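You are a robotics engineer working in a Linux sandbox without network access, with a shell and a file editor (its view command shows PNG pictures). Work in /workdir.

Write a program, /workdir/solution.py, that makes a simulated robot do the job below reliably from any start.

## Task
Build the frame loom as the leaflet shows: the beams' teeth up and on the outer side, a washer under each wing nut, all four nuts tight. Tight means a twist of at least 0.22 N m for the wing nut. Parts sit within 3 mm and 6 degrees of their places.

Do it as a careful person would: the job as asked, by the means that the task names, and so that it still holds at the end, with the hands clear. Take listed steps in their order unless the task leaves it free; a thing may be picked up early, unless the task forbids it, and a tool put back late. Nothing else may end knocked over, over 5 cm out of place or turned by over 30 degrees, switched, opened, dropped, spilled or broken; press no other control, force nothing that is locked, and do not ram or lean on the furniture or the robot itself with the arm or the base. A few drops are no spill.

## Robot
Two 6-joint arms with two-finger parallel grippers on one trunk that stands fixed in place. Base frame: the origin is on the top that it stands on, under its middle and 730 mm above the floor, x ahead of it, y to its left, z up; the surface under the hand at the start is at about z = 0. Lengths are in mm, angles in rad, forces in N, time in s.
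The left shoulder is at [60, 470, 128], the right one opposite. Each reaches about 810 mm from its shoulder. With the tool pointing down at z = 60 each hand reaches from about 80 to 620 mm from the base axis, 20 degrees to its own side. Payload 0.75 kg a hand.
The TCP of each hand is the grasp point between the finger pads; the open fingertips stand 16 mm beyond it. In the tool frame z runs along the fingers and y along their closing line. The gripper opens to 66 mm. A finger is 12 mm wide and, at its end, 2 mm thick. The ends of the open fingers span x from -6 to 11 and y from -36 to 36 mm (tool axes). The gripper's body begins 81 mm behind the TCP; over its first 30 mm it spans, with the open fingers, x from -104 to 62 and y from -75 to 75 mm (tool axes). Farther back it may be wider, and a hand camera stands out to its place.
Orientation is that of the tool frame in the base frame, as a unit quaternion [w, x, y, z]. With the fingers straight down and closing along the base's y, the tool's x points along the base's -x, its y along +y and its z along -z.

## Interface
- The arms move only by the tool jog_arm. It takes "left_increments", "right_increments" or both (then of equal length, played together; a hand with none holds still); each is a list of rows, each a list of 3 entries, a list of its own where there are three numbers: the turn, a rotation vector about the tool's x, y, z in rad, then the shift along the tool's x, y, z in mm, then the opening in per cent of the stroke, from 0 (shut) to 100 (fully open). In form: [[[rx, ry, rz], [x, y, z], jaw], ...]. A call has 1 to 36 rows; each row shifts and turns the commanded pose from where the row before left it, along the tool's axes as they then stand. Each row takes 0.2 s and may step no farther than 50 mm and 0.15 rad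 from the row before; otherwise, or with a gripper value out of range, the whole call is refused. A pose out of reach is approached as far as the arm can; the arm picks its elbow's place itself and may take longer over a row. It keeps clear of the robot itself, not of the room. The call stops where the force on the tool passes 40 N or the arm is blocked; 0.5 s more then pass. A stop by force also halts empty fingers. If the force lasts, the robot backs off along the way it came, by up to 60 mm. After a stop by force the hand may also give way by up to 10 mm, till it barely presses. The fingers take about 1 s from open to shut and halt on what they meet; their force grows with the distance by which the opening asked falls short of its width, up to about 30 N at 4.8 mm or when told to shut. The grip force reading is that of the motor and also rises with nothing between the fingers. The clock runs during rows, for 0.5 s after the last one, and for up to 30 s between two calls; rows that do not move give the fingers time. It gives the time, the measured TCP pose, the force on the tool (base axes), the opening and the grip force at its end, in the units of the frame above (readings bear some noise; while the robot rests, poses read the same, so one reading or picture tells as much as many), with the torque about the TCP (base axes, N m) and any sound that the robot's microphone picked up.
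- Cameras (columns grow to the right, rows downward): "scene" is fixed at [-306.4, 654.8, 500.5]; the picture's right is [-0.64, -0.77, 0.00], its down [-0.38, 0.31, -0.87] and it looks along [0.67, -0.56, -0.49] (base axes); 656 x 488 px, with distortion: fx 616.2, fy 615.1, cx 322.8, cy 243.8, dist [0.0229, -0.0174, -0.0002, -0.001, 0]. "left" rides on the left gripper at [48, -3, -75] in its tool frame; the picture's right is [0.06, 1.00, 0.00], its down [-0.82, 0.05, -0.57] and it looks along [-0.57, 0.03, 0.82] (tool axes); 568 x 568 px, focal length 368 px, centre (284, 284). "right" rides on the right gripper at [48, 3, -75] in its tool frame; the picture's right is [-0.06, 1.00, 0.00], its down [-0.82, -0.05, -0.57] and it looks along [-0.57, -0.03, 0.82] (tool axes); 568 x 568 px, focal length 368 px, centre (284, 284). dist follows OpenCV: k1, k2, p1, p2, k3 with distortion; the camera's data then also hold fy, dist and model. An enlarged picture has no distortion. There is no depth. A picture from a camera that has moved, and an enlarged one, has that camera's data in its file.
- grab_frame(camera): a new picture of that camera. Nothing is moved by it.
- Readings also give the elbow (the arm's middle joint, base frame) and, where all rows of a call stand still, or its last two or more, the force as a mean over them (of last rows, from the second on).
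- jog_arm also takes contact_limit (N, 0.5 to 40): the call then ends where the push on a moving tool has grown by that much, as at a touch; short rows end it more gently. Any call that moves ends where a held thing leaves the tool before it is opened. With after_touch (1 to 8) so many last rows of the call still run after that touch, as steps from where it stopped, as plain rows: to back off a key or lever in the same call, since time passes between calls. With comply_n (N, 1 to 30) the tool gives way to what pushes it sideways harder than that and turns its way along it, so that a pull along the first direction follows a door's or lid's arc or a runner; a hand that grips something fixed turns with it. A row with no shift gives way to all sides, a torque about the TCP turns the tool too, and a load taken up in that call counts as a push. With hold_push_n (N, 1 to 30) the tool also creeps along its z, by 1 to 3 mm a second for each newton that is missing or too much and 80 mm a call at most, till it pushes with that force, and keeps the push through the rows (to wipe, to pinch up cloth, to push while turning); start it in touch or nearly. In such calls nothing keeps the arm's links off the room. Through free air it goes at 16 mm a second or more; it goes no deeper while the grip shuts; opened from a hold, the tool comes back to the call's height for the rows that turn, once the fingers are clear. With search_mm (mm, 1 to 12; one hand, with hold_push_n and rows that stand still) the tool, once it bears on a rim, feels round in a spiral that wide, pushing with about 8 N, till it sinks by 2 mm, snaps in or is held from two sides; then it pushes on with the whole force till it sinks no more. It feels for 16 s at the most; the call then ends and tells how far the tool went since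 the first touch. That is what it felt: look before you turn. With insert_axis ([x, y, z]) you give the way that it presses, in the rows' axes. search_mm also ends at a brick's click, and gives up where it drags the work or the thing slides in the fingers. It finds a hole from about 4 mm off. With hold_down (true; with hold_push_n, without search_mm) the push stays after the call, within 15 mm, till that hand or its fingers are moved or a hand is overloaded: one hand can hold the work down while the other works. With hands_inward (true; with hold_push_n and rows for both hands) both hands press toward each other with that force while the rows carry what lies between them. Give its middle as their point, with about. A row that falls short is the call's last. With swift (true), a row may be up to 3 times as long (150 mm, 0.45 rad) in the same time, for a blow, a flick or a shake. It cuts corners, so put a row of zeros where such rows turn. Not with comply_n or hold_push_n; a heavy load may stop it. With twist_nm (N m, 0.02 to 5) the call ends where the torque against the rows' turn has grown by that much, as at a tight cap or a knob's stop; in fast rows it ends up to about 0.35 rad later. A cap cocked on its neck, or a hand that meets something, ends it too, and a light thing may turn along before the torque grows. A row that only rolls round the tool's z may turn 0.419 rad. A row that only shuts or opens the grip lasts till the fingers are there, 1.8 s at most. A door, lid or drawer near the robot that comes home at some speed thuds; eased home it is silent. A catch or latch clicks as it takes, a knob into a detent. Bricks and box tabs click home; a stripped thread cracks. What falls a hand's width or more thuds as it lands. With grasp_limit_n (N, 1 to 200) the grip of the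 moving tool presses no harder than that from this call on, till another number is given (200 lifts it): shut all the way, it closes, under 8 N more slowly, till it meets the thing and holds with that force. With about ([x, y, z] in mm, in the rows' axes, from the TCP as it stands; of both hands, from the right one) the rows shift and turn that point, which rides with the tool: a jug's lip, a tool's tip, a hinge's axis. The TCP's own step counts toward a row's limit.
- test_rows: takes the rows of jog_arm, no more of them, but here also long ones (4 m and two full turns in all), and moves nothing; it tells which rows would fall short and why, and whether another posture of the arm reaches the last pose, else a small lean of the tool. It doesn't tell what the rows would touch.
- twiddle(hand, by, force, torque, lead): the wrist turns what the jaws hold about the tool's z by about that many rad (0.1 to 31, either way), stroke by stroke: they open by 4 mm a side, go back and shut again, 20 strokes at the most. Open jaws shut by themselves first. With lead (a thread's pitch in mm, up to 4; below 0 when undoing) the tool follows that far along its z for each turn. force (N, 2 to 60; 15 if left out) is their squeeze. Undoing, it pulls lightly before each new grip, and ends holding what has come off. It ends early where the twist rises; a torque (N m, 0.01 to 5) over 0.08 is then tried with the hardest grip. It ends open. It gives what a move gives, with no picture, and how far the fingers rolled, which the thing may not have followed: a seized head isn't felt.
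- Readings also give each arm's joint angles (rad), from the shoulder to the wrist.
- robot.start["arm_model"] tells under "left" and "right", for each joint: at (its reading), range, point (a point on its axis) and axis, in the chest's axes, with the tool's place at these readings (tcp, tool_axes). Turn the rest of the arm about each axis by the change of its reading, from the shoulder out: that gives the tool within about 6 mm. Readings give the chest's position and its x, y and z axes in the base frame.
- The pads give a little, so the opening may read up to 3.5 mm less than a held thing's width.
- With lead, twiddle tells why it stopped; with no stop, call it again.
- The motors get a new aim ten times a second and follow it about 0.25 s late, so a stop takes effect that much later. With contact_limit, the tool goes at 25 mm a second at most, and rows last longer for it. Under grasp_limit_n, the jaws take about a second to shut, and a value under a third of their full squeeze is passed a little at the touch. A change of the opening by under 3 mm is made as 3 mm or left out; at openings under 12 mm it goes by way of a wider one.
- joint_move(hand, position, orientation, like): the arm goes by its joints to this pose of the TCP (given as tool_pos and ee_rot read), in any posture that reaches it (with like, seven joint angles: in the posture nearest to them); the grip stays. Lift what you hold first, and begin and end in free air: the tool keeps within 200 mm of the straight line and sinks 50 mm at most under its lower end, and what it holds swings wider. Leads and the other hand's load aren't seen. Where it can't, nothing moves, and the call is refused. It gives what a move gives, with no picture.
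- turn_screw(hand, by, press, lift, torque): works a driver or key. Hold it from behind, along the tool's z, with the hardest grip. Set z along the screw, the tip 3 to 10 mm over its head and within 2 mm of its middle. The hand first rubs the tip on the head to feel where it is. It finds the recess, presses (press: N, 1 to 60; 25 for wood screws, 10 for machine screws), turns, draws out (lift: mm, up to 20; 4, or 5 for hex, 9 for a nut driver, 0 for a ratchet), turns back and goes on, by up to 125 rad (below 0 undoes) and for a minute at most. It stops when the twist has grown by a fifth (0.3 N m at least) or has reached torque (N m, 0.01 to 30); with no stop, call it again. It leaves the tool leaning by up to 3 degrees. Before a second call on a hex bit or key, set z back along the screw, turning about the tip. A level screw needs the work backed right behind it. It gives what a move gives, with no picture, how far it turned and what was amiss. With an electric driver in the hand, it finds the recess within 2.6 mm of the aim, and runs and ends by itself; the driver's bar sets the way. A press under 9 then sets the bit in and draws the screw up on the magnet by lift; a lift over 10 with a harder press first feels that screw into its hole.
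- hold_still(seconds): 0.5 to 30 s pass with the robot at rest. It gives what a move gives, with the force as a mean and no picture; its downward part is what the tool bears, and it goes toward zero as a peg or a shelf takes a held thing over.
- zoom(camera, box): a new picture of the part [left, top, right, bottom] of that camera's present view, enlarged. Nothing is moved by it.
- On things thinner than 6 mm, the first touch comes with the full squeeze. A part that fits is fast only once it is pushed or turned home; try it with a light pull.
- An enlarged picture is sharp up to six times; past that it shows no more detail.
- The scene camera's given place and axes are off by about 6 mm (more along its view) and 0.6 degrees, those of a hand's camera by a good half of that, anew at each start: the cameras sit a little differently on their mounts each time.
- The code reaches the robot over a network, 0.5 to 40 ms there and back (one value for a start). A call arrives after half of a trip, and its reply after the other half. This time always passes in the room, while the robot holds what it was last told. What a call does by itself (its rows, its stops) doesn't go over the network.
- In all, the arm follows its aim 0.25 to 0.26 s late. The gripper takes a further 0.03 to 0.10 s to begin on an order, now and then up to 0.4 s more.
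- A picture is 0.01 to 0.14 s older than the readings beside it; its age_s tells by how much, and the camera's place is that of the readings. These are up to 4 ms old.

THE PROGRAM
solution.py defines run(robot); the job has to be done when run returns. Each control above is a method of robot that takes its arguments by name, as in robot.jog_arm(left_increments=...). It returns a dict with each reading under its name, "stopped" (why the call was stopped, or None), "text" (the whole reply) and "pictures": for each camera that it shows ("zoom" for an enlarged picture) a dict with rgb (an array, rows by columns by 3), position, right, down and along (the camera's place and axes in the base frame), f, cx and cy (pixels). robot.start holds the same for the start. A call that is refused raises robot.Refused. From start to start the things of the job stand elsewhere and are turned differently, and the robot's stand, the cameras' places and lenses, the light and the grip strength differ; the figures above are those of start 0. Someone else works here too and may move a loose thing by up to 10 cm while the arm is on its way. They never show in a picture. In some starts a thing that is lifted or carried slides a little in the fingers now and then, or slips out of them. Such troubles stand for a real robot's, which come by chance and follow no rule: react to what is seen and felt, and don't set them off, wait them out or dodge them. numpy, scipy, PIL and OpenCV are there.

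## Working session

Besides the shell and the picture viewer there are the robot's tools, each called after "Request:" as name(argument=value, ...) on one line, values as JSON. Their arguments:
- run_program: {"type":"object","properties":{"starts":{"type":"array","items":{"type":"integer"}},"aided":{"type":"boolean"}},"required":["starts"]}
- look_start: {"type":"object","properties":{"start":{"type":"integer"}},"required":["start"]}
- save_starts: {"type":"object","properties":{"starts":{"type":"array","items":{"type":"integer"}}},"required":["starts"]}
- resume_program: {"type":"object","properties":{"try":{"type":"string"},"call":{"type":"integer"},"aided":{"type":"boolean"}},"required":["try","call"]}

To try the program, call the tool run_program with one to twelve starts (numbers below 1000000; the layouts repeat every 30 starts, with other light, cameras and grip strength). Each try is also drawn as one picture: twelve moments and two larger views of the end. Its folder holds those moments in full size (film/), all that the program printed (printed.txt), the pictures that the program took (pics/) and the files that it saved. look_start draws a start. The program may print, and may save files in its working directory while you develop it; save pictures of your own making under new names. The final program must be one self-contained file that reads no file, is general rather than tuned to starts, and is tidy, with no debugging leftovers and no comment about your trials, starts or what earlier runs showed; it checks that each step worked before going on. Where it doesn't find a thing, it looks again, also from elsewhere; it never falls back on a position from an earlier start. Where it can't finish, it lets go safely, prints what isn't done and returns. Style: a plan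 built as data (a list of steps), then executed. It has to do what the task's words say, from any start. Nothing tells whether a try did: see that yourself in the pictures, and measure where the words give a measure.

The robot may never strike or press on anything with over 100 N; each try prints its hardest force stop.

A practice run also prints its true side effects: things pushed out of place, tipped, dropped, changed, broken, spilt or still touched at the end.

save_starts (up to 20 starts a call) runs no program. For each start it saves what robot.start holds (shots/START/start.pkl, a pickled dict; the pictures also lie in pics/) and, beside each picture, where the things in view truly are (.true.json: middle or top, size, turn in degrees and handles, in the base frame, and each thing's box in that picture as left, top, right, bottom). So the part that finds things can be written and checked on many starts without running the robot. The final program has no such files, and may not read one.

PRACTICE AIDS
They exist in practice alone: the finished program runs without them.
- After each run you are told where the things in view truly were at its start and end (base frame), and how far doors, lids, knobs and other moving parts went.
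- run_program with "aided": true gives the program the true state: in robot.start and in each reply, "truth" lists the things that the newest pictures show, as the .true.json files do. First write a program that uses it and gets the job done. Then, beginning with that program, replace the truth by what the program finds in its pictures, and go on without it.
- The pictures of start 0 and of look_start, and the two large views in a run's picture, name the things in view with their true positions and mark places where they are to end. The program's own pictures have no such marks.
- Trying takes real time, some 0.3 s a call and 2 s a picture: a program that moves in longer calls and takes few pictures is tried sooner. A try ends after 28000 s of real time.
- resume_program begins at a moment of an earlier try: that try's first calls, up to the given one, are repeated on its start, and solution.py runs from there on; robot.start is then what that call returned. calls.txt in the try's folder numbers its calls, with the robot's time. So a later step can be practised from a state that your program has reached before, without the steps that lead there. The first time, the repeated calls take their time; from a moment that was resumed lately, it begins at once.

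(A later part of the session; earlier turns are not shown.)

View /workdir/tmp/ends.jpg

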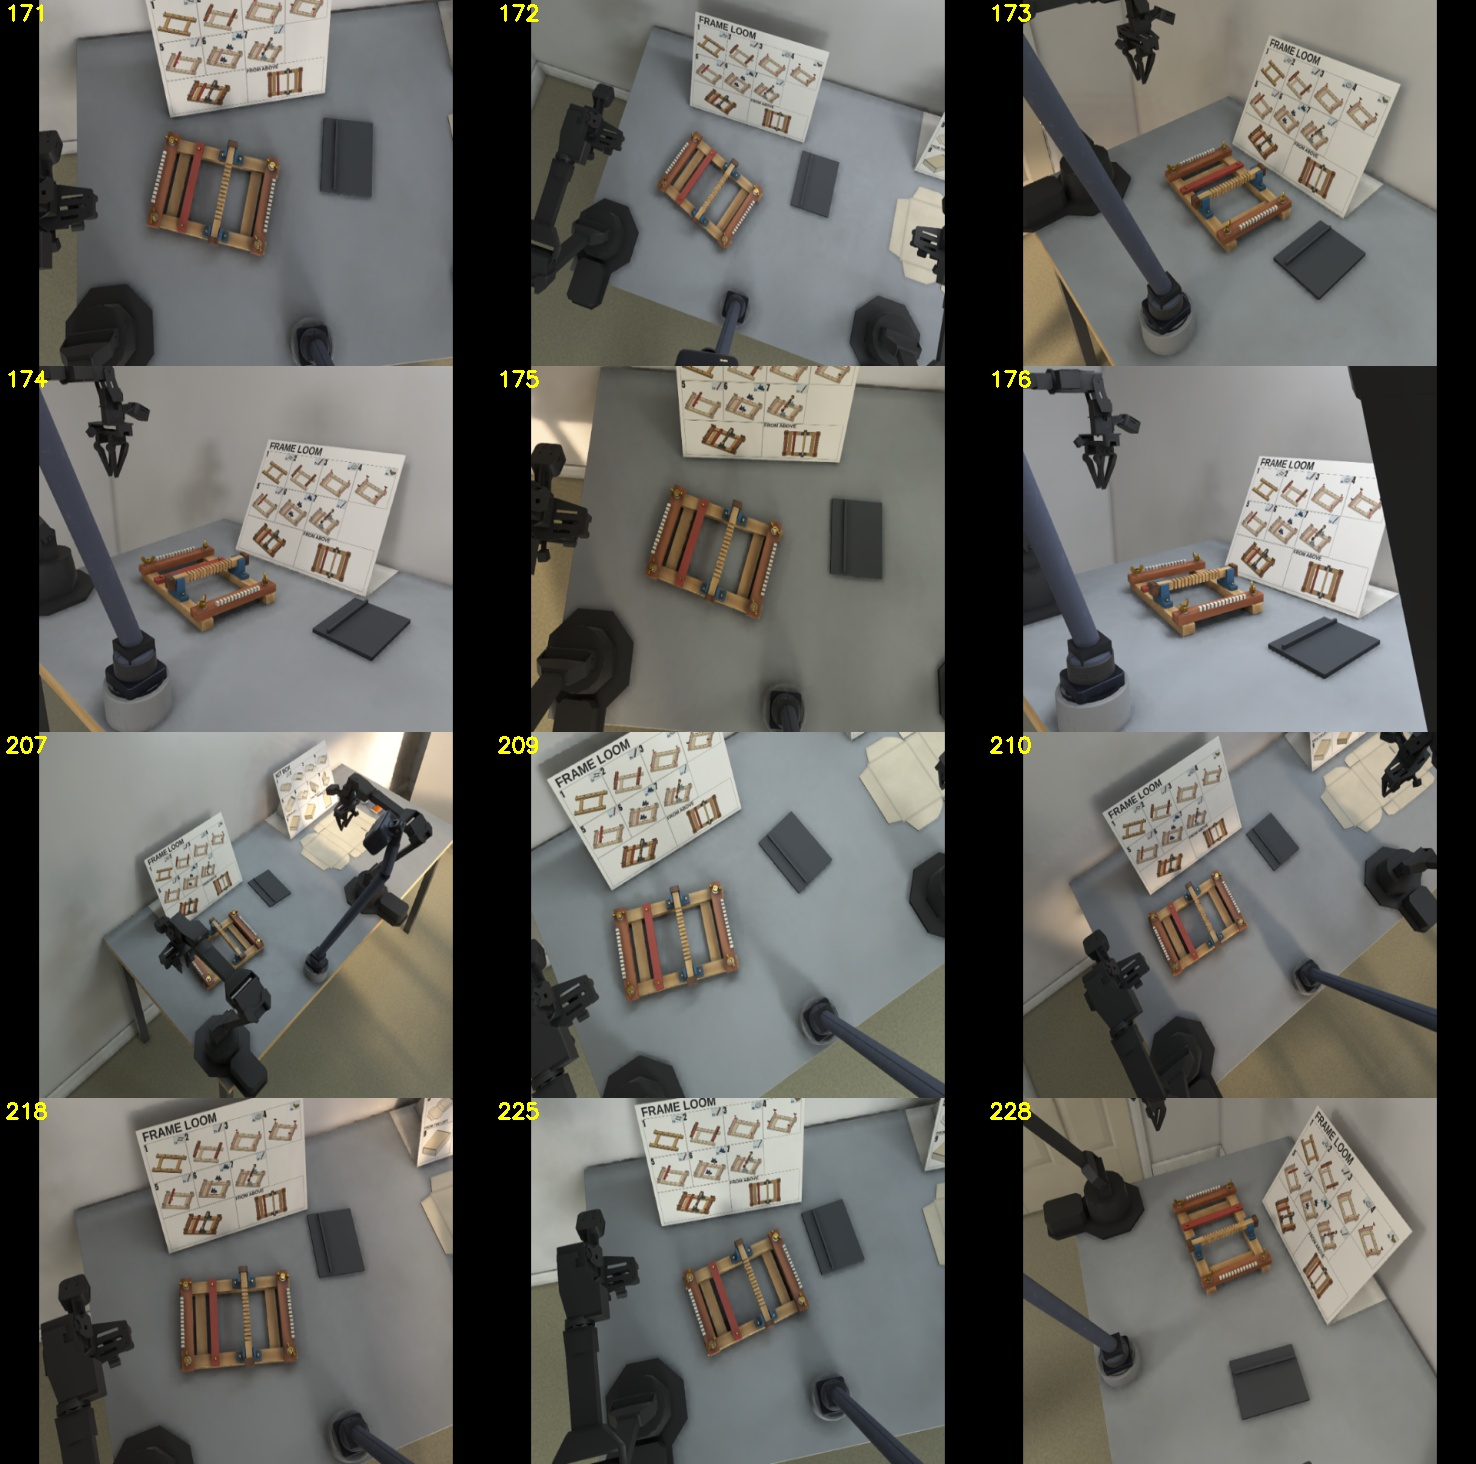

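```bash
cd /workdir; cat > tools/pick.py <<'E'
import sys,glob,cv2,os,numpy as np
run=sys.argv[1];size=int(sys.argv[2]);cols=int(sys.argv[3]);a,b=float(sys.argv[4]),float(sys.argv[5]);most=int(sys.argv[6]);out=sys.argv[7]
d='/workdir/runs/'+run
cs=[(int(l.split()[0]),float(l.split()[1])) for l in open(d+'/calls.txt') if l.split()[-1] in('zoom','grab_frame')]
ps=[p for p in sorted(glob.glob(d+'/pics/*.png'),key=lambda p:int(os.path.basename(p).split('_')[0])) if not os.path.basename(p).startswith('000')]
ps=ps[len(ps)-len(cs):];cs=cs[len(cs)-len(ps):]
sel=[(c,t,p) for (c,t),p in zip(cs,ps) if a<=t<=b]
print(len(sel))
if len(sel)>most: sel=[sel[int(i)] for i in np.linspace(0,len(sel)-1,most)]
ims=[]
for c,t,p in sel:
    im=cv2.resize(cv2.imread(p),(size,size),interpolation=cv2.INTER_AREA);cv2.putText(im,'%d t%.0f'%(c,t),(5,15),0,.5,(0,255,255));ims.append(im)
while len(ims)%cols: ims.append(0*ims[0])
cv2.imwrite('/workdir/tmp/'+out,np.vstack([np.hstack(ims[i:i+cols]) for i in range(0,len(ims),cols)]))
E
python3 tools/pick.py 056_start207 200 7 1380 1480 14 b207.jpg; python3 tools/pick.py 056_start209 200 7 800 1900 35 b209.jpg; python3 tools/pick.py 056_start176 200 7 1150 7100 35 b176.jpg; python3 tools/pick.py 056_start225 200 7 500 5000 35 b225.jpg
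```

```text
14
162
932
3189
```

View /workdir/tmp/b207.jpg

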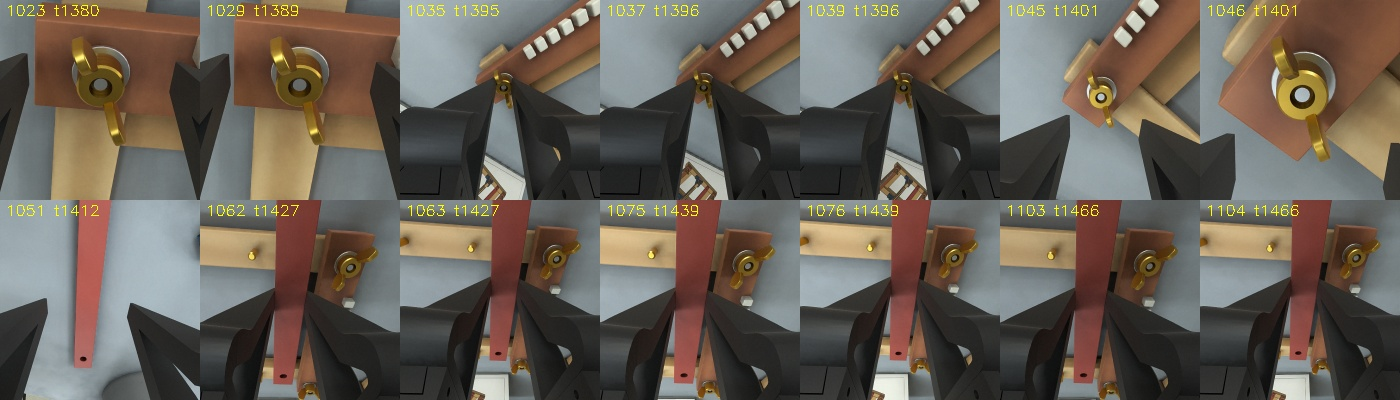

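View /workdir/tmp/b209.jpg

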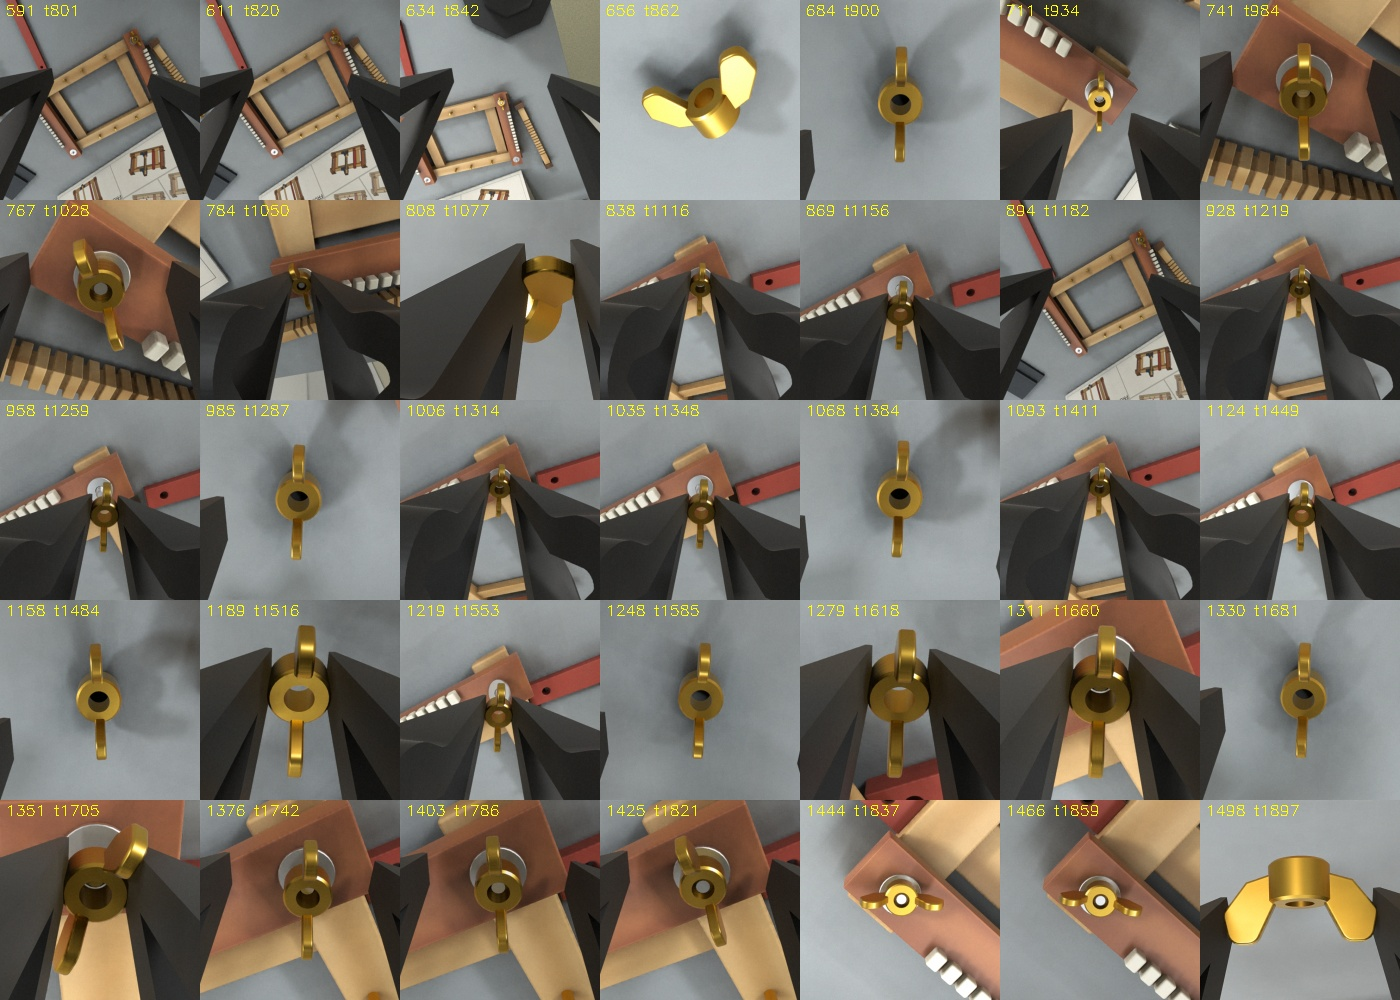

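View /workdir/tmp/b176.jpg

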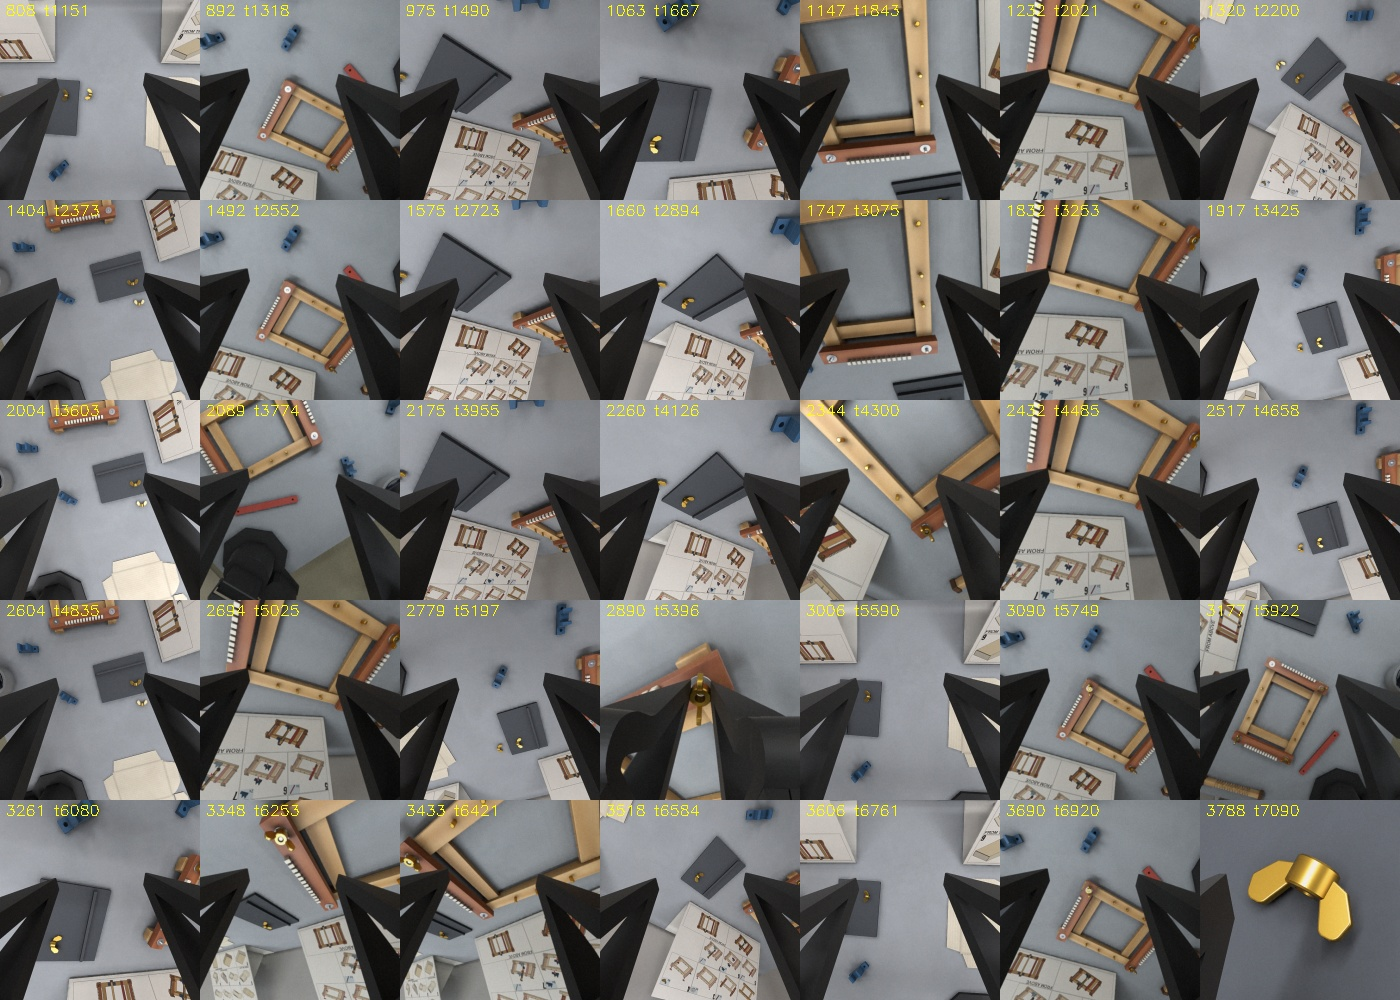

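View /workdir/tmp/b225.jpg

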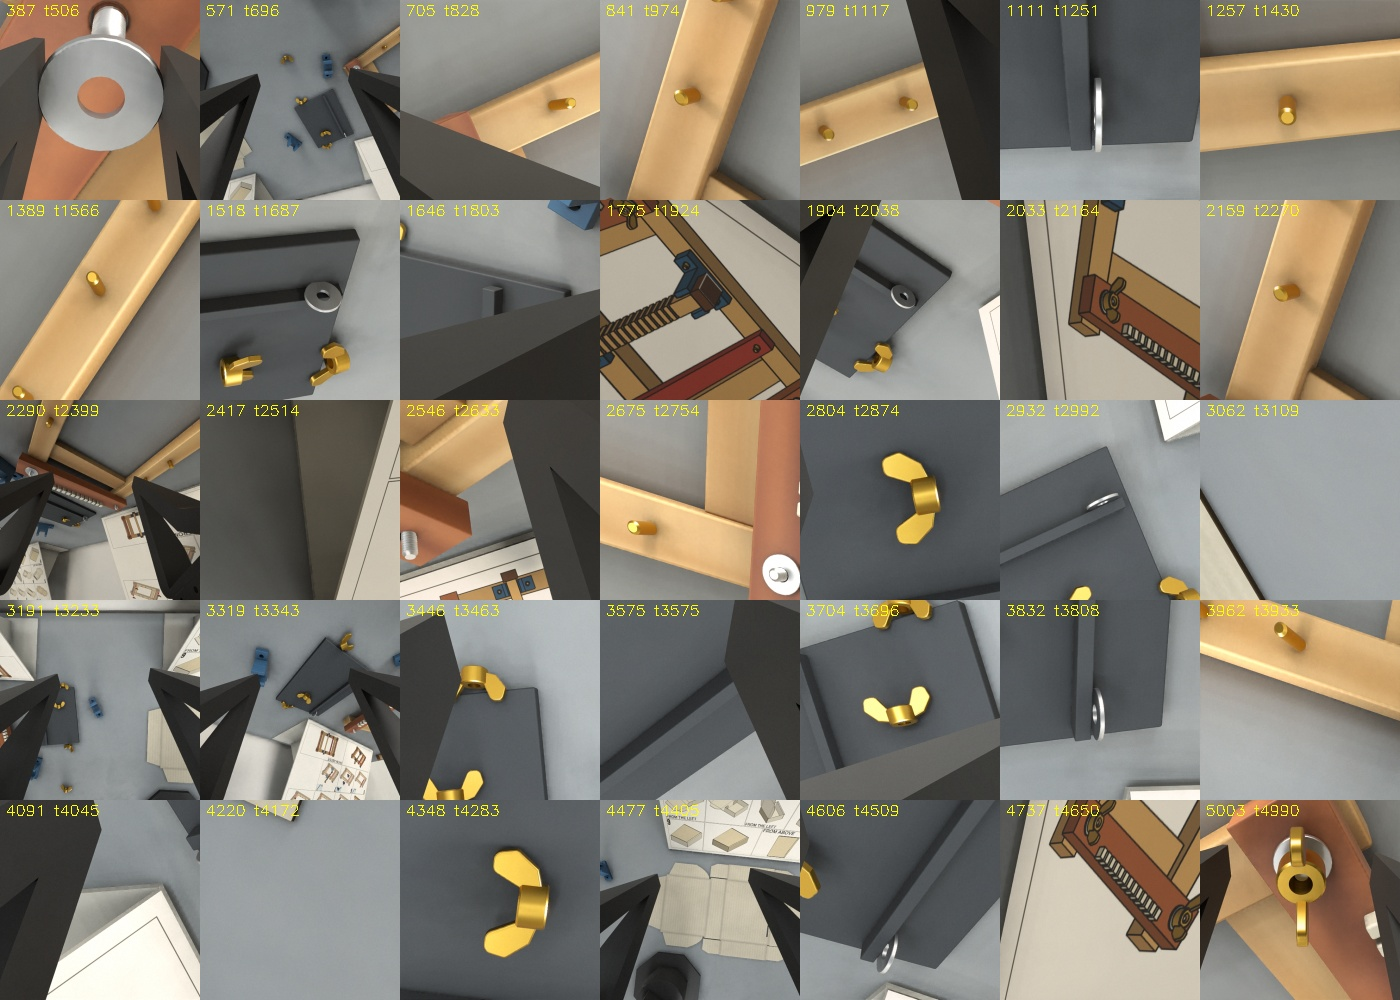

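```bash
cd /workdir; cat src/50_bench.py
```

```text
# ---------------------------------------------------------------- what lies on the bench

FLOOR = (90, -330), (610, 520)
BEARERS = BOARD, FRAME, WARP_BEAM, STICK, BLOCK


class Thing:
    """A thing whose pose is kept relative to its parent: the table (None), a hand or the frame."""

    def __init__(self, kind, T):
        self.kind, self.shape, self.parent, self.local = kind, kind.shape, None, T
        self.lost, self.fell, self.propped, self.tried, self.missed_at = False, False, False, Counter(), []

    @property
    def T(self):
        return self.local if self.parent is None else self.parent.T @ self.local

    @property
    def middle(self):
        return apply(self.T, self.shape.middle)

    @property
    def upright(self):
        return self.T[2, 2] > 0.8

    @property
    def known(self):
        return not (self.lost or getattr(self.parent, 'lost', False))

    def attach(self, parent, T):
        self.parent, self.local = parent, T if parent is None else inv(parent.T) @ T

    def bears(self, point):
        """Whether the point lies on one of the thing's ridges."""
        (x, y, z), (out, half, height) = apply(inv(self.T), point), RIDGES[self.kind]
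        return bool(self.upright and abs(abs(x) - out) < 9 and abs(y) < half + 5 and abs(z - height - 1) < 4)

    def footprints(self):
        return [outline_of(apply(self.T, points))
                for points in (self.shape.corners if self.kind is STAND else [self.shape.tips])]


def outline_of(points, rim=0.0):
    """The convex outline of the points on the table, with a rim."""
    around = rim * np.array([rot_z(a)[0, :2] for a in np.arange(8) * np.pi / 4])
    return cv2.convexHull((points[:, None, :2] + around).reshape(-1, 2).astype(np.float32))[:, 0]


def overlap(outlines, others):
    return any(cv2.intersectConvexConvex(a, b)[0] > 0 for a, b in product(outlines, others))


def levelled(T):
    return flat(T[0, 3], T[1, 3], yaw_of(T))


def squared(T):
    """The orientation of T, turned the least so that its steepest axis is plumb."""
    steepest = T[:3, np.argmax(abs(T[2, :3]))]
    axis = np.cross(steepest * np.sign(steepest[2]), EZ)
    return rot(unit(axis) * np.arcsin(norm(axis))) @ T[:3, :3]


def turned_like(T, other):
    """T, turned about the vertical to lie as much like the other pose as it can."""
    M = other[:3, :3] @ T[:3, :3].T
    return nudge(T, np.eye(6)[5] * np.arctan2(M[1, 0] - M[0, 1], M[0, 0] + M[1, 1]))


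def faced_up(T):
    """The pose of the same washer, with its axis upward and its y level."""
    axis = T[:3, 2] * np.sign(T[2, 2])
    R = rot_z(np.arctan2(axis[1], axis[0])) @ rot_y(np.arccos(min(1, axis[2])))
    return pose(R, apply(T, WASHER.shape.middle)) @ shift(*-WASHER.shape.middle)


def settled(shape, T):
    return grounded(shape, pose(squared(T), T[:3, 3]))


class Bench:
    """Finds the things and keeps track of them."""

    def __init__(self):
        self.things, self.sights = [Thing(STAND, np.eye(4))], []

    def all(self, kind):
        return [thing for thing in self.things if thing.kind is kind]

    def missing(self, kind):
        return kind.count - sum(not thing.lost for thing in self.all(kind))

    def blockers(self, but):
        return [(thing.shape, thing.T) for thing in self.things if thing is not but and thing.known]

    def floor_plan(self, skip, reserved):
        """A function that tells how far points are from the things, the reserved outlines and the border."""
        corner, free = np.array(FLOOR[0]), np.zeros(np.ptp(FLOOR, axis=0)[::-1] // 2, np.uint8)
        free[1:-1, 1:-1] = 1
        for outline in [o for thing in self.things if thing is not skip for o in thing.footprints()] + list(reserved):
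            cv2.fillConvexPoly(free, ((outline - corner) / 2).round().astype(np.int32), 0)
        distances = 2 * cv2.distanceTransform(free, cv2.DIST_L2, 5)

        def spare(points):
            i = np.clip((points[..., :2] - corner) / 2, 0, np.array(free.shape[::-1]) - 1).round().astype(int)
            return distances[i[..., 1], i[..., 0]]

        return spare

    def clearance(self, shape, T, skip=(), most=15.0):
        """How near the shape at T comes to the things, up to most."""
        centre, skin = apply(T, shape.middle), None
        for thing in self.things:
            if thing in skip or norm(thing.middle - centre) > shape.size + thing.shape.size + most:
                continue
            to_thing = inv(thing.T) @ T
            most = thing.shape.distance(apply(to_thing, shape.skin), most)
            most = shape.distance(apply(inv(to_thing), thing.shape.skin), max(most, 0)) if most > 0 else most
            if most <= 0:
                break
        return most

    def unexplained(self, view, but=None, through=(BOARD,)):
        free = ~view.blocked
        for thing in self.things:
            if thing is not but and thing.known and thing.kind not in through:
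                free &= ~view.cover(thing.shape, thing.T, 4 if thing.shape.size > 150 else 2)
        return free

    def featureless(self, view):
        """The pixels at which no edge and no small part of a known thing is to be seen."""
        edges = np.zeros(view.blocked.shape, np.uint8)
        for shape, T in self.blockers(None):
            at, depth = view.pixels(apply(T, shape.X))
            columns, rows = at[(depth > 15) & (abs(at - view.c) < view.c).all(1)].round().astype(int).T
            edges[rows, columns] = 1
        width = int(6 * view.f / view.T[2, 3]) | 1
        return self.unexplained(view, through=BEARERS) & (cv2.dilate(edges, np.ones((width, width))) == 0)

    def level_at(self, kind, view, pixel, rim=0.0):
        """The height at which a thing lies that shows at this pixel, if the tops under it reach farther by rim."""
        levels = [0.0]
        for thing in self.things:
            if kind.shape.size < 50 and thing.known and thing.upright and thing.kind in BEARERS and thing.kind is not kind:
                for corners in thing.shape.corners:
                    top = apply(thing.T, corners)
                    point = view.ground(pixel, top[:, 2].max() + kind.shape.middle[2])
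                    if np.ptp(corners, axis=0)[:2].min() > 19 and cv2.pointPolygonTest(outline_of(top), point[:2], True) > -rim:
                        levels.append(top[:, 2].max())
            if kind is WASHER and thing.known and thing.kind in RIDGES:
                height = RIDGES[thing.kind][2]
                levels += [height] * thing.bears(view.ground(pixel, height + 1))
        return max(levels)

    def can_lie(self, shape, T):
        """Whether a thing at T would be borne by something, and be within nothing."""
        things = [thing for thing in self.things if thing.known]
        sunk = min([lowest(shape, T)] + [thing.shape.distance(apply(inv(thing.T) @ T, shape.skin), 0) for thing in things])
        return sunk > -4.5 and min(lowest(shape, T), self.clearance(shape, T, set(self.things) - set(things), 5)) < 4.5

    def detect(self, view, kind, spread, free, blockers=(), fallen=False):
        """Fits of the kind to the patches of its colour; what has fallen may lie aslant and on top of things."""
        free, fits, rests = free.copy(), [], kind.rests + kind.tumbles * fallen
        for _, point in patches(view, kind, free, 0)[:kind.count + 3]:
            if any(kind.shape.distance(apply(inv(f.T), [point]), 8) < 8 for f in fits):
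                continue
            pixel = view.pixels(point)[0]
            level, reach, tries = self.level_at(kind, view, pixel), kind.shape.size / 10 + 1, []
            heights = {level} | ({0, 18, 36} if kind.shape.size > 30 else set()) if fallen else ()
            for odds, z, loose, mm in [(1, level, spread, reach)] + [(0.8, z, kind.propped, reach + 4) for z in heights]:
                for T in match(view, kind, rests, view.ground(pixel, z + kind.shape.middle[2]), free, z):
                    f = Fit(kind.shape, T, loose(T), [view], mm, blockers)
                    f.propped = odds < 1
                    if not fallen or self.can_lie(kind.shape, f.T):
                        tries.append((odds * f.merit, f))
            for _, f in sorted(tries, key=lambda way: -way[0])[:1]:
                f.shows, f.fill = filling(view, kind, f.T, free)
                TRACE.append((kind.name, f.share, f.shows, f.fill, f.count, apply(f.T, kind.shape.middle), view, f.T, f.firm))
                if f.share > 0.5 and f.firm > 0.35 and f.count > 13 and f.shows > 0.45 and f.fill > 0.55:
                    fits.append(f)
                    free &= ~view.cover(kind.shape, f.T, 2)
        return fits

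    def detect_washer(self, view, point):
        """The fit, if there is one, of a washer that lies in any way near the point in an enlarged picture."""
        shape, pixel, free, tries = WASHER.shape, view.pixels(point)[0], ~view.blocked, []
        for other in self.all(WASHER):
            if other.known and norm(other.middle - point) < 70:
                free &= ~view.cover(shape, Fit(shape, other.T, spread_of(3, 1, 1, 1), [view], 5).T, 0.7)
        level = self.level_at(WASHER, view, pixel)
        leaning = [rot_z(rad(yaw)) @ rot_y(rad(tilt)) for tilt in (25, 50, 70, 90) for yaw in range(0, 360, 20)]
        ways = [(1, [np.eye(3)], z, spread_of(3, 0.03, 0.3, 0.01), 1) for z in {0, level}]
        for odds, attitudes, z, spread, most in ways + [(0.7, leaning, level + 7, WASHER.propped(None), 5)]:
            for T in match_edges(view, shape, [pose(R, view.ground(pixel, z)) for R in attitudes], free)[:most]:
                f = Fit(shape, T, spread, [view], 2, self.blockers(None))
                f.T, f.propped = faced_up(f.T), odds < 1
                TRACE.append(('washer', f.share, f.firm, f.count, f.T, f.propped, self.can_lie(shape, f.T), view, f))
                if f.share > 0.6 and f.firm > 0.5 and f.count > 60 and self.can_lie(shape, f.T) and not self.taken(WASHER, f.T):
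                    tries.append((odds * f.merit, f))
        return [f for _, f in sorted(tries, key=lambda way: -way[0])[:1]]

    def sight_fingers(self, arm, views):
        """In the mean of many pictures the fingers stand out against an even ground."""
        mean = sum(view.rgb.astype(np.float32) for view in views) / len(views)
        view = View(dict(rgb=mean, f=views[0].f, cx=views[0].c[0] + 0.5, cy=views[0].c[1] + 0.5), arm.grey)
        view.q, view.opening = views[0].q, views[0].opening
        arm.place(view).blocked[:] = False
        spread = spread_about(view.tool, view.T[:3, 3], 4, 0.4)
        f = Fit(hand_shape(view.opening, False, 0.5), view.tool, spread, [view], 8)
        TRACE.append(('finger', f.share))
        if f.share > 0.7:
            self.sights.append(Sight(arm, view, None, f.T, spread_of(0.1, 0.15, 0.5, 0.5)))
            calibrate(self.sights)
            arm.calibrated = True

    def sight_marks(self, arm, view, kinds):
        """Calibrates the arm further on those big things of which there is only one."""
        def spread(T):
            return spread_about(T, view.T[:3, 3], 8, 4)

        for kind in kinds:
            arm.place(view)
            known = self.all(kind)
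            settled = len({id(sight.q) for sight in self.sights if sight.arm is arm and sight.thing}) > 2
            fits = [Fit(kind.shape, thing.T, spread(thing.T), [view], 14) for thing in known]
            fits = [f for f in fits if f.share > 0.6 and f.count > 60]
            if not fits and not (known and settled):
                fits = self.detect(view, kind, spread, self.unexplained(view, *known))
            for f in fits[:1]:
                thing = known[0] if known else Thing(kind, levelled(f.T))
                if abs(wrap(yaw_of(f.T) - yaw_of(thing.T))) > np.pi / 2:
                    f.T = f.T @ flat(0, 0, np.pi)
                if norm(gap(f.T, thing.T) / [90, 90, 90, 0.3, 0.3, 0.3]) < 1:
                    floor = spread_about(f.T, view.T[:3, 3], *((0.15, 0.03) if kind is FRAME else (0.4, 0.1)))
                    self.things += [] if known else [thing]
                    self.sights.append(Sight(arm, view, thing, f.T, f.covariance + floor))
                    calibrate(self.sights)
        view.cache.clear()

    def find_leaflet(self, views):
        """The leaflet's foot is a long border between the table and what looks white from everywhere."""
        cells = np.stack(np.meshgrid(np.arange(250, 850, 5.0), np.arange(-450, 600, 5.0), 0), -1)[:, :, 0]
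        white, looks = 0, 0.5
        for view in views:
            at = view.pixels(cells)[0].astype(np.float32)
            free = (~view.blocked).astype(np.float32)
            white = white + cv2.remap(view.likeness(PAPER) * free, at, None, cv2.INTER_LINEAR)
            looks = looks + cv2.remap(free, at, None, cv2.INTER_LINEAR)
            view.cache.clear()
        x, y = np.meshgrid(np.arange(-20, 21) * 5.0, np.arange(-52, 53) * 5.0)
        peaks = []
        for yaw in rad(np.arange(-16, 17, 2)):
            deep, wide = x * np.cos(yaw) + y * np.sin(yaw), abs(y * np.cos(yaw) - x * np.sin(yaw))
            stencil = 2 * ((deep > 0) & (deep < 25) & (wide < 210)) - ((abs(deep) < 25) & (wide < 245))
            score = cv2.matchTemplate((white / looks).astype(np.float32), stencil.astype(np.float32), cv2.TM_CCORR)
            _, best, _, (i, j) = cv2.minMaxLoc(score)
            peaks.append((best / (stencil > 0).sum(), flat(*cells[j + 52, i + 20, :2], yaw)))
        best, T = max(peaks, key=lambda peak: peak[0])
        if best > 0.15:
            foot = apply(T, np.linspace(-210 * EY, 210 * EY, 15))
            views = sorted(views, key=lambda view: (abs(view.pixels(foot)[0] - view.c) > view.c).any(1).sum())[:10]
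            f = Fit(LEAFLET.shape, T, spread_of(15, 1, 0.3, 3), views, 15, self.blockers(None))
            self.things.append(Thing(LEAFLET, f.T if f.share > 0.5 else T))
            for view in views:
                view.cache.clear()

    def taken(self, kind, T):
        """Whether a thing of the kind is known to be about there."""
        return any(thing.known and norm(thing.middle - apply(T, kind.shape.middle)) < 10 for thing in self.all(kind))

    def admit(self, kind, f):
        """Takes the fit for a thing that is missing, unless such a thing was twice not found there."""
        misses = [T for thing in self.all(kind) for T in thing.missed_at if norm(gap(T, f.T)[:3]) < 5]
        if len(misses) >= 2 or not self.missing(kind) or self.taken(kind, f.T):
            return
        if len(self.all(kind)) < kind.count:
            self.things.append(Thing(kind, f.T))
            self.things[-1].propped = f.propped
            return
        lost = [thing for thing in self.all(kind) if thing.lost]
        thing = min(lost, key=lambda thing: norm(thing.T[:3, 3] - f.T[:3, 3]))
        note('found', thing, f.T, f.share, f.firm, int(f.count), f.propped, gap(thing.T, f.T)[:3], truth_of(thing, f.T))
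        if kind is FRAME:
            f.T = levelled(f.T) @ flat(0, 0, np.pi * (f.T[:3, 0] @ thing.T[:3, 0] < 0))
        thing.attach(None, f.T)
        thing.lost, thing.fell, thing.propped = False, True, f.propped

    def gather(self, views):
        """Adds the things that are missing and show in these pictures: first in the open, then on top of others."""
        for through, kind, view in product(((BOARD,), BEARERS), KINDS, views):
            astray = any(thing.lost for thing in self.all(kind)) or kind is NUT and through is BEARERS
            fallen = astray and bool(kind.grips) and kind is not FRAME
            if self.missing(kind) and not (fallen and kind is WASHER):
                free = self.unexplained(view, through=[other for other in through if other is not kind])
                fits = self.detect(view, kind, kind.spread, free, self.blockers(None), fallen)
                for f in sorted(fits, key=lambda f: -f.firm):
                    self.admit(kind, f)
                view.cache.clear()
        for board in self.all(BOARD):
            if sum(apply(inv(board.T), washer.middle)[0] for washer in self.all(WASHER) if self.perch(washer) is board) > 0:
                board.local = board.local @ flat(0, 0, np.pi)

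    def perch(self, thing):
        """The thing on whose ridge this one lies, if it is a washer."""
        if thing.kind is WASHER and thing.parent is None:
            return next((base for base in self.things if base.kind in RIDGES and base.bears(thing.middle)), None)
        return None

    def doubt(self, view):
        """Marks the loose things as lost that ought to show in this picture and do not."""
        for thing in self.things:
            if thing.kind in KINDS and thing.known and thing.parent is None:
                free = self.unexplained(view, thing)
                shows, fill = filling(view, thing.kind, thing.T, free)
                if shows > 0.5 and fill < 0.65:
                    f = Fit(thing.shape, thing.T, thing.kind.spread(thing.T), [view], 8, self.blockers(thing))
                    thing.lost = f.share < 0.4
                    note('doubt', thing, shows, fill, f.share)


TRACE = __import__("collections").deque(maxlen=0)
```

```bash
cd /workdir; cat src/30_vision.py; python3 tools/pick.py 056_start176 280 5 1020 1160 20 b176.jpg
```

```text
# ---------------------------------------------------------------- pictures

# hue (degrees), saturation and log brightness, all against the table's grey
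ANY = (-9, 9)
COLOURS = {WOOD: ((-68, -46), (0.26, 0.72), ANY), BRASS: ((-100, -58), (0.62, 9), ANY),
           BEAM: ((-45, -22), (0.30, 0.9), ANY), RED: ((-20, 0), (0.40, 9), ANY),
           BLUE: ((118, 168), (0.13, 9), ANY), CAP: ((-50, -22), (0.22, 0.6), (-9, -0.2)),
           STEEL: (None, (-9, 0.22), (-0.45, 9)), TOOTH: (None, (-9, 0.27), (-0.35, 9)),
           DARK: (None, (-9, 0.3), (-9, -0.5)), SLATE: (None, (-9, 0.12), (-9, -0.3)),
           PAPER: (None, (-9, 0.22), (0.1, 9)), SHINY: (None, (-9, 0.22), ANY),
           HOLE: (None, ANY, ANY), BORE: (None, ANY, ANY)}
# the same, widened for edges, which have to be found in glare and shade too
EDGE_COLOURS = {**COLOURS, WOOD: ((-68, -46), (0.17, 0.72), ANY), BEAM: ((-48, -18), (0.14, 0.9), ANY),
                RED: ((-22, 2), (0.2, 9), ANY), TOOTH: (None, (-9, 0.27), (-0.85, 9))}
HUED = np.array([COLOURS[stuff][0] is not None for stuff in range(len(COLOURS))])


def within(x, span, soft):
    return np.clip(np.minimum(x - span[0], span[1] - x) / soft + 0.5, 0, 1)


def like(colours, ranges):
    hue, saturation, light = colours
    hues, saturations, lights = ranges
    score = within(saturation, saturations, 0.1) * within(light, lights, 0.2)
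    return score if hues is None else score * within(hue, hues, 6)


class View:
    """A picture, the pose T of its camera, and the pixels that the fingers block."""

    def __init__(self, picture, grey):
        self.rgb, self.T = picture['rgb'], None
        self.f, self.c = float(picture['f']), np.array([picture['cx'], picture['cy']]) - 0.5
        self.size = np.array(self.rgb.shape[1::-1])
        self.cache, self.blocked = {}, np.zeros(self.rgb.shape[:2], bool)
        self.grey = self.table_grey(grey)

    def table_grey(self, usual):
        L = np.log(cv2.resize(self.rgb, None, fx=0.125, fy=0.125, interpolation=cv2.INTER_AREA) + 6.0).reshape(-1, 3)
        if usual is None:
            return np.median(L[(np.ptp(L, axis=1) < 0.25) & (L.mean(1) > np.log(70))], 0)
        light = (L - usual).mean(1)
        plain = light[(np.ptp(L - usual, axis=1) < 0.045) & (abs(light - 0.05) < 0.33)]
        return usual + np.median(np.r_[plain, np.zeros(len(L) // 25)])

    def smooth(self, sigma):
        if sigma not in self.cache:
            self.cache[sigma] = cv2.GaussianBlur(self.rgb.astype(np.float32), (0, 0), sigma)
        return self.cache[sigma]

    def pixels(self, points):
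        local = (points - self.T[:3, 3]) @ self.T[:3, :3]
        return local[..., :2] / np.maximum(local[..., 2:], 1.0) * self.f + self.c, local[..., 2]

    def ground(self, pixels, z):
        """Where the rays of these pixels meet the level z."""
        xy = (np.asarray(pixels, float) - self.c) / self.f
        rays = np.concatenate([xy, np.ones_like(xy[..., :1])], -1) @ self.T[:3, :3].T
        return self.T[:3, 3] + rays * (z - self.T[2, 3]) / np.minimum(rays[..., 2:], -0.02)

    def colours(self, rgb):
        L = np.log(rgb + 6) - self.grey.astype(np.float32)
        u, v = L[..., 0] - L[..., 1], L[..., 2] - L[..., 1]
        return deg(np.arctan2(v, u)), np.hypot(u, v), L.mean(-1)

    def likeness(self, stuff):
        if 'colours' not in self.cache:
            self.cache['colours'] = self.colours(self.smooth(1.2))
        if ('like', stuff) not in self.cache:
            score = like(self.cache['colours'], COLOURS[stuff])
            if stuff == SHINY:
                width = int(12 * self.f / self.T[2, 3]) | 1
                rise = cv2.morphologyEx(self.cache['colours'][2], cv2.MORPH_TOPHAT, np.ones((width, width)))
                score *= within(rise, (0.2, 9), 0.15) * within(self.cache['colours'][2], (-0.6, 9), 0.2)
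            self.cache['like', stuff] = score.astype(np.float32)
        return self.cache['like', stuff]

    def scale(self, point):
        """Pixels to the millimetre at this point."""
        return self.f / max(20.0, self.pixels(point)[1])

    def cover(self, shape, T, mm):
        """The pixels that the shape covers, with a rim."""
        width = int(2 * mm * self.scale(apply(T, shape.middle))) | 1
        return cv2.dilate((self.paint(shape, T) >= 0).astype(np.uint8), np.ones((width, width))) > 0

    def paint(self, shape, T, project=None, size=None):
        """A picture of the shape's stuffs, with -1 beside it."""
        canvas = np.full((self.size if size is None else size)[::-1], -1, np.int16)
        for i in np.argsort(-norm(apply(T, shape.middles) - self.T[:3, 3], axis=1)):
            at, depth = (project or self.pixels)(apply(T, shape.corners[i]))
            if depth.min() > 1:
                hull = cv2.convexHull((np.clip(at, -3e4, 3e4) * 8).round().astype(np.int32))
                cv2.fillConvexPoly(canvas, hull, int(shape.stuffs[i]), shift=3)
        return canvas


def find_edges(view, shape, T, reach, blockers, spacing=4.0):
    """Looks along the normals of the shape's contour for the edges in the picture."""
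    eye = apply(inv(T), view.T[:3, 3])
    X, out, shows = shape.outline(eye)
    W = apply(T, X)
    at, depth = view.pixels(W)
    along = view.pixels(W + 0.1 * shape.t @ T[:3, :3].T)[0] - at
    dense = np.where(shape.kind == EDGE, 1.0, 2.0)
    k = np.nonzero(shows & (depth > 15) & (at > 3).all(1) & (at < view.size - 4).all(1)
                   & (shape.lot < norm(along, axis=1) * 10 * shape.length * dense / spacing))[0]
    k = k[~view.blocked[at[k, 1].round().astype(int), at[k, 0].round().astype(int)]]
    beside, others = X[k] + 0.3 * out[k], shape.owner[k, None] != np.arange(len(shape.stuffs))
    alike = others & (shape.stuff[k, None] == shape.stuffs)
    k = k[~shape.hides(eye, beside, others, -0.1) & ~shape.hides(eye, 2 * beside - eye, alike, -0.1)]
    for other, place in blockers:
        origin, points = apply(inv(place), view.T[:3, 3]), apply(inv(place), W[k] + 0.5 * EZ)
        hidden, alike = other.hides(origin, points), shape.stuff[k, None] == other.stuffs
        k = k[~(hidden | other.hides(origin, 2 * points - origin, alike) if alike.any() else hidden)]
    if len(k) == 0:
        return None
    W, at, stuff, along = W[k], at[k], shape.stuff[k], unit(along[k])
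    normal = along[:, ::-1] * [1, -1]
    normal *= np.sign(dot(normal, view.pixels(W + 0.1 * out[k] @ T[:3, :3].T)[0] - at))[:, None]
    pitch = 1.0 if reach < 16 else 2.0
    n = int(np.ceil(reach / pitch)) + 3
    steps = np.arange(-n, n + 1) * pitch
    line = at[:, None] + steps[None, :, None] * normal[:, None]
    profile = sum(cv2.remap(view.smooth(0.7 * pitch), (line + s * along[:, None]).astype(np.float32), None,
                            cv2.INTER_LINEAR, borderMode=cv2.BORDER_REPLICATE) for s in (-1.3, 0, 1.3)) / 3
    colours = view.colours(profile)
    change = (profile[:, 2:] - profile[:, :-2]) / np.exp(view.grey).astype(np.float32)
    light = change.mean(-1)
    slope = np.sqrt(dot(change, change) - 2.6 * light ** 2)
    inside = np.zeros(profile.shape[:2])
    for s in np.unique(stuff):
        inside[stuff == s] = like([c[stuff == s] for c in colours], EDGE_COLOURS[s])
    strength = slope[:, 2:-2]
    peak = (strength >= slope[:, 1:-3]) & (strength > slope[:, 3:-1])
    score = peak * strength ** 2 / (strength ** 2 + 0.07 ** 2) * np.maximum(inside[:, 1:-5], inside[:, :-6])
    score *= 1 - 0.9 * HUED[stuff, None] * np.minimum(inside[:, 5:-1], inside[:, 6:])
    score *= (stuff != HOLE)[:, None] | (light[:, 2:-2] < 0)
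    best = (score * (0.3 + strength) * np.exp(-(steps[3:-3] / reach) ** 2)).argmax(1)
    rows = np.arange(len(k))
    a, b, c = (slope[rows, best + j] for j in (1, 2, 3))
    offset = steps[best + 3] + pitch * np.clip(0.5 * (a - c) / np.minimum(a - 2 * b + c, -1e-9), -0.5, 0.5)
    weight = np.where(score[rows, best] > 0.2, score[rows, best], 0)
    return dict(k=k, X=X[k], normal=normal, found=at + offset[:, None] * normal, weight=weight, view=view,
                leeway=np.maximum(1.5, 0.3 * view.f / depth[k]))


def misses(edges, T):
    """Pixel misses along the normals, and their slopes against a nudge of T."""
    view, normal = edges['view'], edges['normal']
    W = apply(T, edges['X'])
    at, depth = view.pixels(W)
    slope = np.c_[normal, -dot(normal, at - view.c) / view.f] * (view.f / depth)[:, None] @ view.T[:3, :3].T
    return dot(edges['found'] - at, normal), np.hstack([slope, np.cross(W - T[:3, 3], slope)])


class Fit:
    """The pose near guess (covariance: spread) at which the shape's contour lies on the pictures' edges.

    share is the part of the contour that does; firm is the same for the worst direction, as of a slat's ends.
    """

    def __init__(self, shape, guess, spread, views, mm, blockers=()):
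        self.T, self.covariance, self.share, self.firm, self.count = guess, spread, 0.0, 0.0, 0
        prior = np.linalg.inv(spread)
        scale = max(view.scale(apply(guess, shape.middle)) for view in views)
        first, last = np.clip(mm * scale, 5, 80), max(3.0, 0.5 * scale)
        for reach in np.r_[np.geomspace(first, last, 2 + int(2 * np.log(max(1, first / last)))), last]:
            self.edges = [e for e in (find_edges(view, shape, self.T, reach, blockers) for view in views) if e]
            if not self.edges:
                return
            weight, leeway = (np.concatenate([e[key] for e in self.edges]) for key in ('weight', 'leeway'))
            for soft in reach * np.array([0.6, 0.4, 0.25, 0.18]):
                miss, J = map(np.concatenate, zip(*[misses(e, self.T) for e in self.edges]))
                w = weight / (1 + (miss / np.maximum(soft, leeway / 2)) ** 2) ** 2 / max(1.0, 0.3 * reach) ** 2
                H = J.T * w @ J + prior
                self.T = nudge(self.T, np.linalg.solve(H, J.T * w @ miss + prior @ gap(self.T, guess)))
        good = (weight > 0) & (abs(miss) < leeway)
        telling = (unit(J[:, :3]) @ self.T[:3, :3]) ** 2
        self.covariance, self.share, self.count = np.linalg.inv(H), good.mean(), good.sum()
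        self.firm = ((good @ telling + 3) / (telling.sum(0) + 3)).min()

    @property
    def merit(self):
        return self.count * self.share * self.firm


def best_fit(shape, guesses, spread, view, mm, blockers=()):
    return max((Fit(shape, T, spread, [view], mm, blockers) for T in guesses), key=lambda f: f.merit)


def spread_of(across, up, tilt, turn):
    """A pose's covariance from millimetres and degrees."""
    return np.diag(np.r_[across, across, up, rad([tilt, tilt, turn])] ** 2)


def spread_about(T, centre, mm, degrees):
    """The covariance of T if it swings about centre."""
    A = np.eye(6)
    A[:3, 3:] = np.cross(np.eye(3), T[:3, 3] - centre).T
    return A @ spread_of(mm, mm, degrees, degrees) @ A.T


def on_bench(point):
    return 20 < point[0] < 700 and -420 < point[1] < 620


def patches(view, kind, free, level):
    """The middles of the patches of the kind's colour, largest first, with their share of its size."""
    mask = ((view.likeness(kind.stuffs[0]) > 0.5) & free).astype(np.uint8)
    mask = cv2.morphologyEx(mask, cv2.MORPH_CLOSE, np.ones((5, 5)))
    _, _, stats, middles = cv2.connectedComponentsWithStats(mask)
    sides = np.sort(np.ptp(kind.shape.tips, axis=0))
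    found = []
    for area, middle in zip(stats[1:, 4], middles[1:]):
        point = view.ground(middle, level + kind.shape.middle[2])
        share = area / view.scale(point) ** 2 / (sides[1] * sides[2])
        if 0.1 < share < 2.5 and area > 25 and norm(point - view.T[:3, 3]) < 650 and on_bench(point):
            found.append((share, point))
    return sorted(found, key=lambda patch: -patch[0])


def match(view, kind, rests, centre, free, level):
    """The likeliest poses near centre, by laying the kind's outline on its colours."""
    half, play, grain = 56, 36, kind.shape.size / 40
    steps = np.arange(-half - play, half + play) * grain
    plane = np.stack(np.meshgrid(centre[0] + steps, centre[1] + steps, centre[2]), -1)[:, :, 0]
    at = view.pixels(plane)[0].astype(np.float32)
    layers = {stuff: cv2.remap((view.likeness(stuff) - 0.4) * free, at, None, cv2.INTER_LINEAR)
              for stuff in kind.stuffs}

    def project(points):
        pixels, depth = view.pixels(points)
        return (view.ground(pixels, centre[2]) - centre)[:, :2] / grain + half, depth

    peaks = []
    for rest in rests:
        ring = []
        for yaw in np.arange(0, kind.period, rad(5 if kind.shape.size > 50 else 15)):
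            T = flat(centre[0], centre[1], yaw, level) @ rest
            stencil = view.paint(kind.shape, T, project, (2 * half, 2 * half))
            score = sum(cv2.matchTemplate(layer, (stencil == stuff).astype(np.float32), cv2.TM_CCORR)
                        for stuff, layer in layers.items())
            _, best, _, (i, j) = cv2.minMaxLoc(score)
            ring.append((best, shift((i - play) * grain, (j - play) * grain) @ T))
        peaks += [peak for i, peak in enumerate(ring)
                  if peak[0] >= max(ring[i - 1][0], ring[(i + 1) % len(ring)][0])]
    peaks.sort(key=lambda peak: -peak[0])
    return [T for score, T in peaks[:2 + 2 * len(rests)] if score > 0.85 * peaks[0][0] > 0]


def specks(view, free):
    """How much, and at which pixels, things stand out that are nowhere longer than a washer."""
    light = view.smooth(0.7).mean(-1) / np.float32(np.exp(view.grey).mean())
    half = int(13 * view.f / view.T[2, 3])
    ends = [np.round(half * rot_z(a)[:2, 0]).astype(int) for a in np.arange(12) * np.pi / 12]
    strokes = [cv2.line(np.zeros((2 * half + 1,) * 2, np.uint8), (half + end).tolist(), (half - end).tolist(), 1)
               for end in ends]
    rise = light - np.max([cv2.morphologyEx(light, cv2.MORPH_OPEN, stroke) for stroke in strokes], 0)
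    dip = np.min([cv2.morphologyEx(light, cv2.MORPH_CLOSE, stroke) for stroke in strokes], 0) - light
    score = cv2.GaussianBlur(np.clip(np.maximum(rise, dip) - 0.03, 0, 0.3) * free, (0, 0), half / 3)
    rows, columns = np.nonzero((score == cv2.dilate(score, np.ones((2 * half + 1,) * 2))) & (score > 0.002))
    return list(zip(score[rows, columns], np.c_[columns, rows]))


def match_edges(view, shape, poses, free):
    """The poses, each shifted on the level to where its contour lies best on the picture's edges; best first."""
    grain = view.scale(poses[0][:3, 3]) / 2.5
    small = cv2.resize(view.smooth(0.6 * grain), None, fx=1 / grain, fy=1 / grain, interpolation=cv2.INTER_AREA)
    gx, gy = (cv2.Sobel(small / np.exp(view.grey).astype(np.float32), -1, i, 1 - i) / 8 for i in (1, 0))
    layers = np.stack([dot(gx, gx) - dot(gy, gy), 2 * dot(gx, gy)], -1) / (dot(gx, gx) + dot(gy, gy) + 0.001)[..., None]
    layers *= cv2.resize(free.astype(np.float32), small.shape[1::-1])[..., None]
    half, found = int(2.5 * shape.size) + 3, []
    for T in poses:
        eye, centre = apply(inv(T), view.T[:3, 3]), view.pixels(T[:3, 3])[0]
        X, out, shows = shape.outline(eye)
        at, beside = (view.pixels(apply(T, points[shows]))[0] for points in (X, X + 0.1 * out))
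        nx, ny = unit(beside - at).T
        stencil = np.zeros((2 * half + 1, 2 * half + 1, 2), np.float32)
        columns, rows = np.clip((at - centre) / grain + half, 0, 2 * half).round().astype(int).T
        stencil[rows, columns] = np.c_[nx * nx - ny * ny, 2 * nx * ny]
        score = cv2.matchTemplate(layers, stencil, cv2.TM_CCORR) / norm(stencil)
        _, best, _, corner = cv2.minMaxLoc(score)
        found.append((best, pose(T[:3, :3], view.ground((np.add(corner, half) + 0.5) * grain - 0.5, T[2, 3]))))
    return [T for _, T in sorted(found, key=lambda peak: -peak[0])]


def filling(view, kind, T, free):
    """How much of the thing shows in the picture, and how much of that has the right colour."""
    painted = view.paint(kind.shape, T)
    whole = view.paint(kind.shape, T, lambda points: (view.pixels(points)[0] / 4 + 200, view.pixels(points)[1]),
                       (540, 540))
    shows = (painted == kind.stuffs[0]) & free
    if not shows.any():
        return 0.0, 0.0
    return shows.sum() / max(shows.sum(), 16 * (whole == kind.stuffs[0]).sum()), view.likeness(kind.stuffs[0])[shows].mean()
22
```

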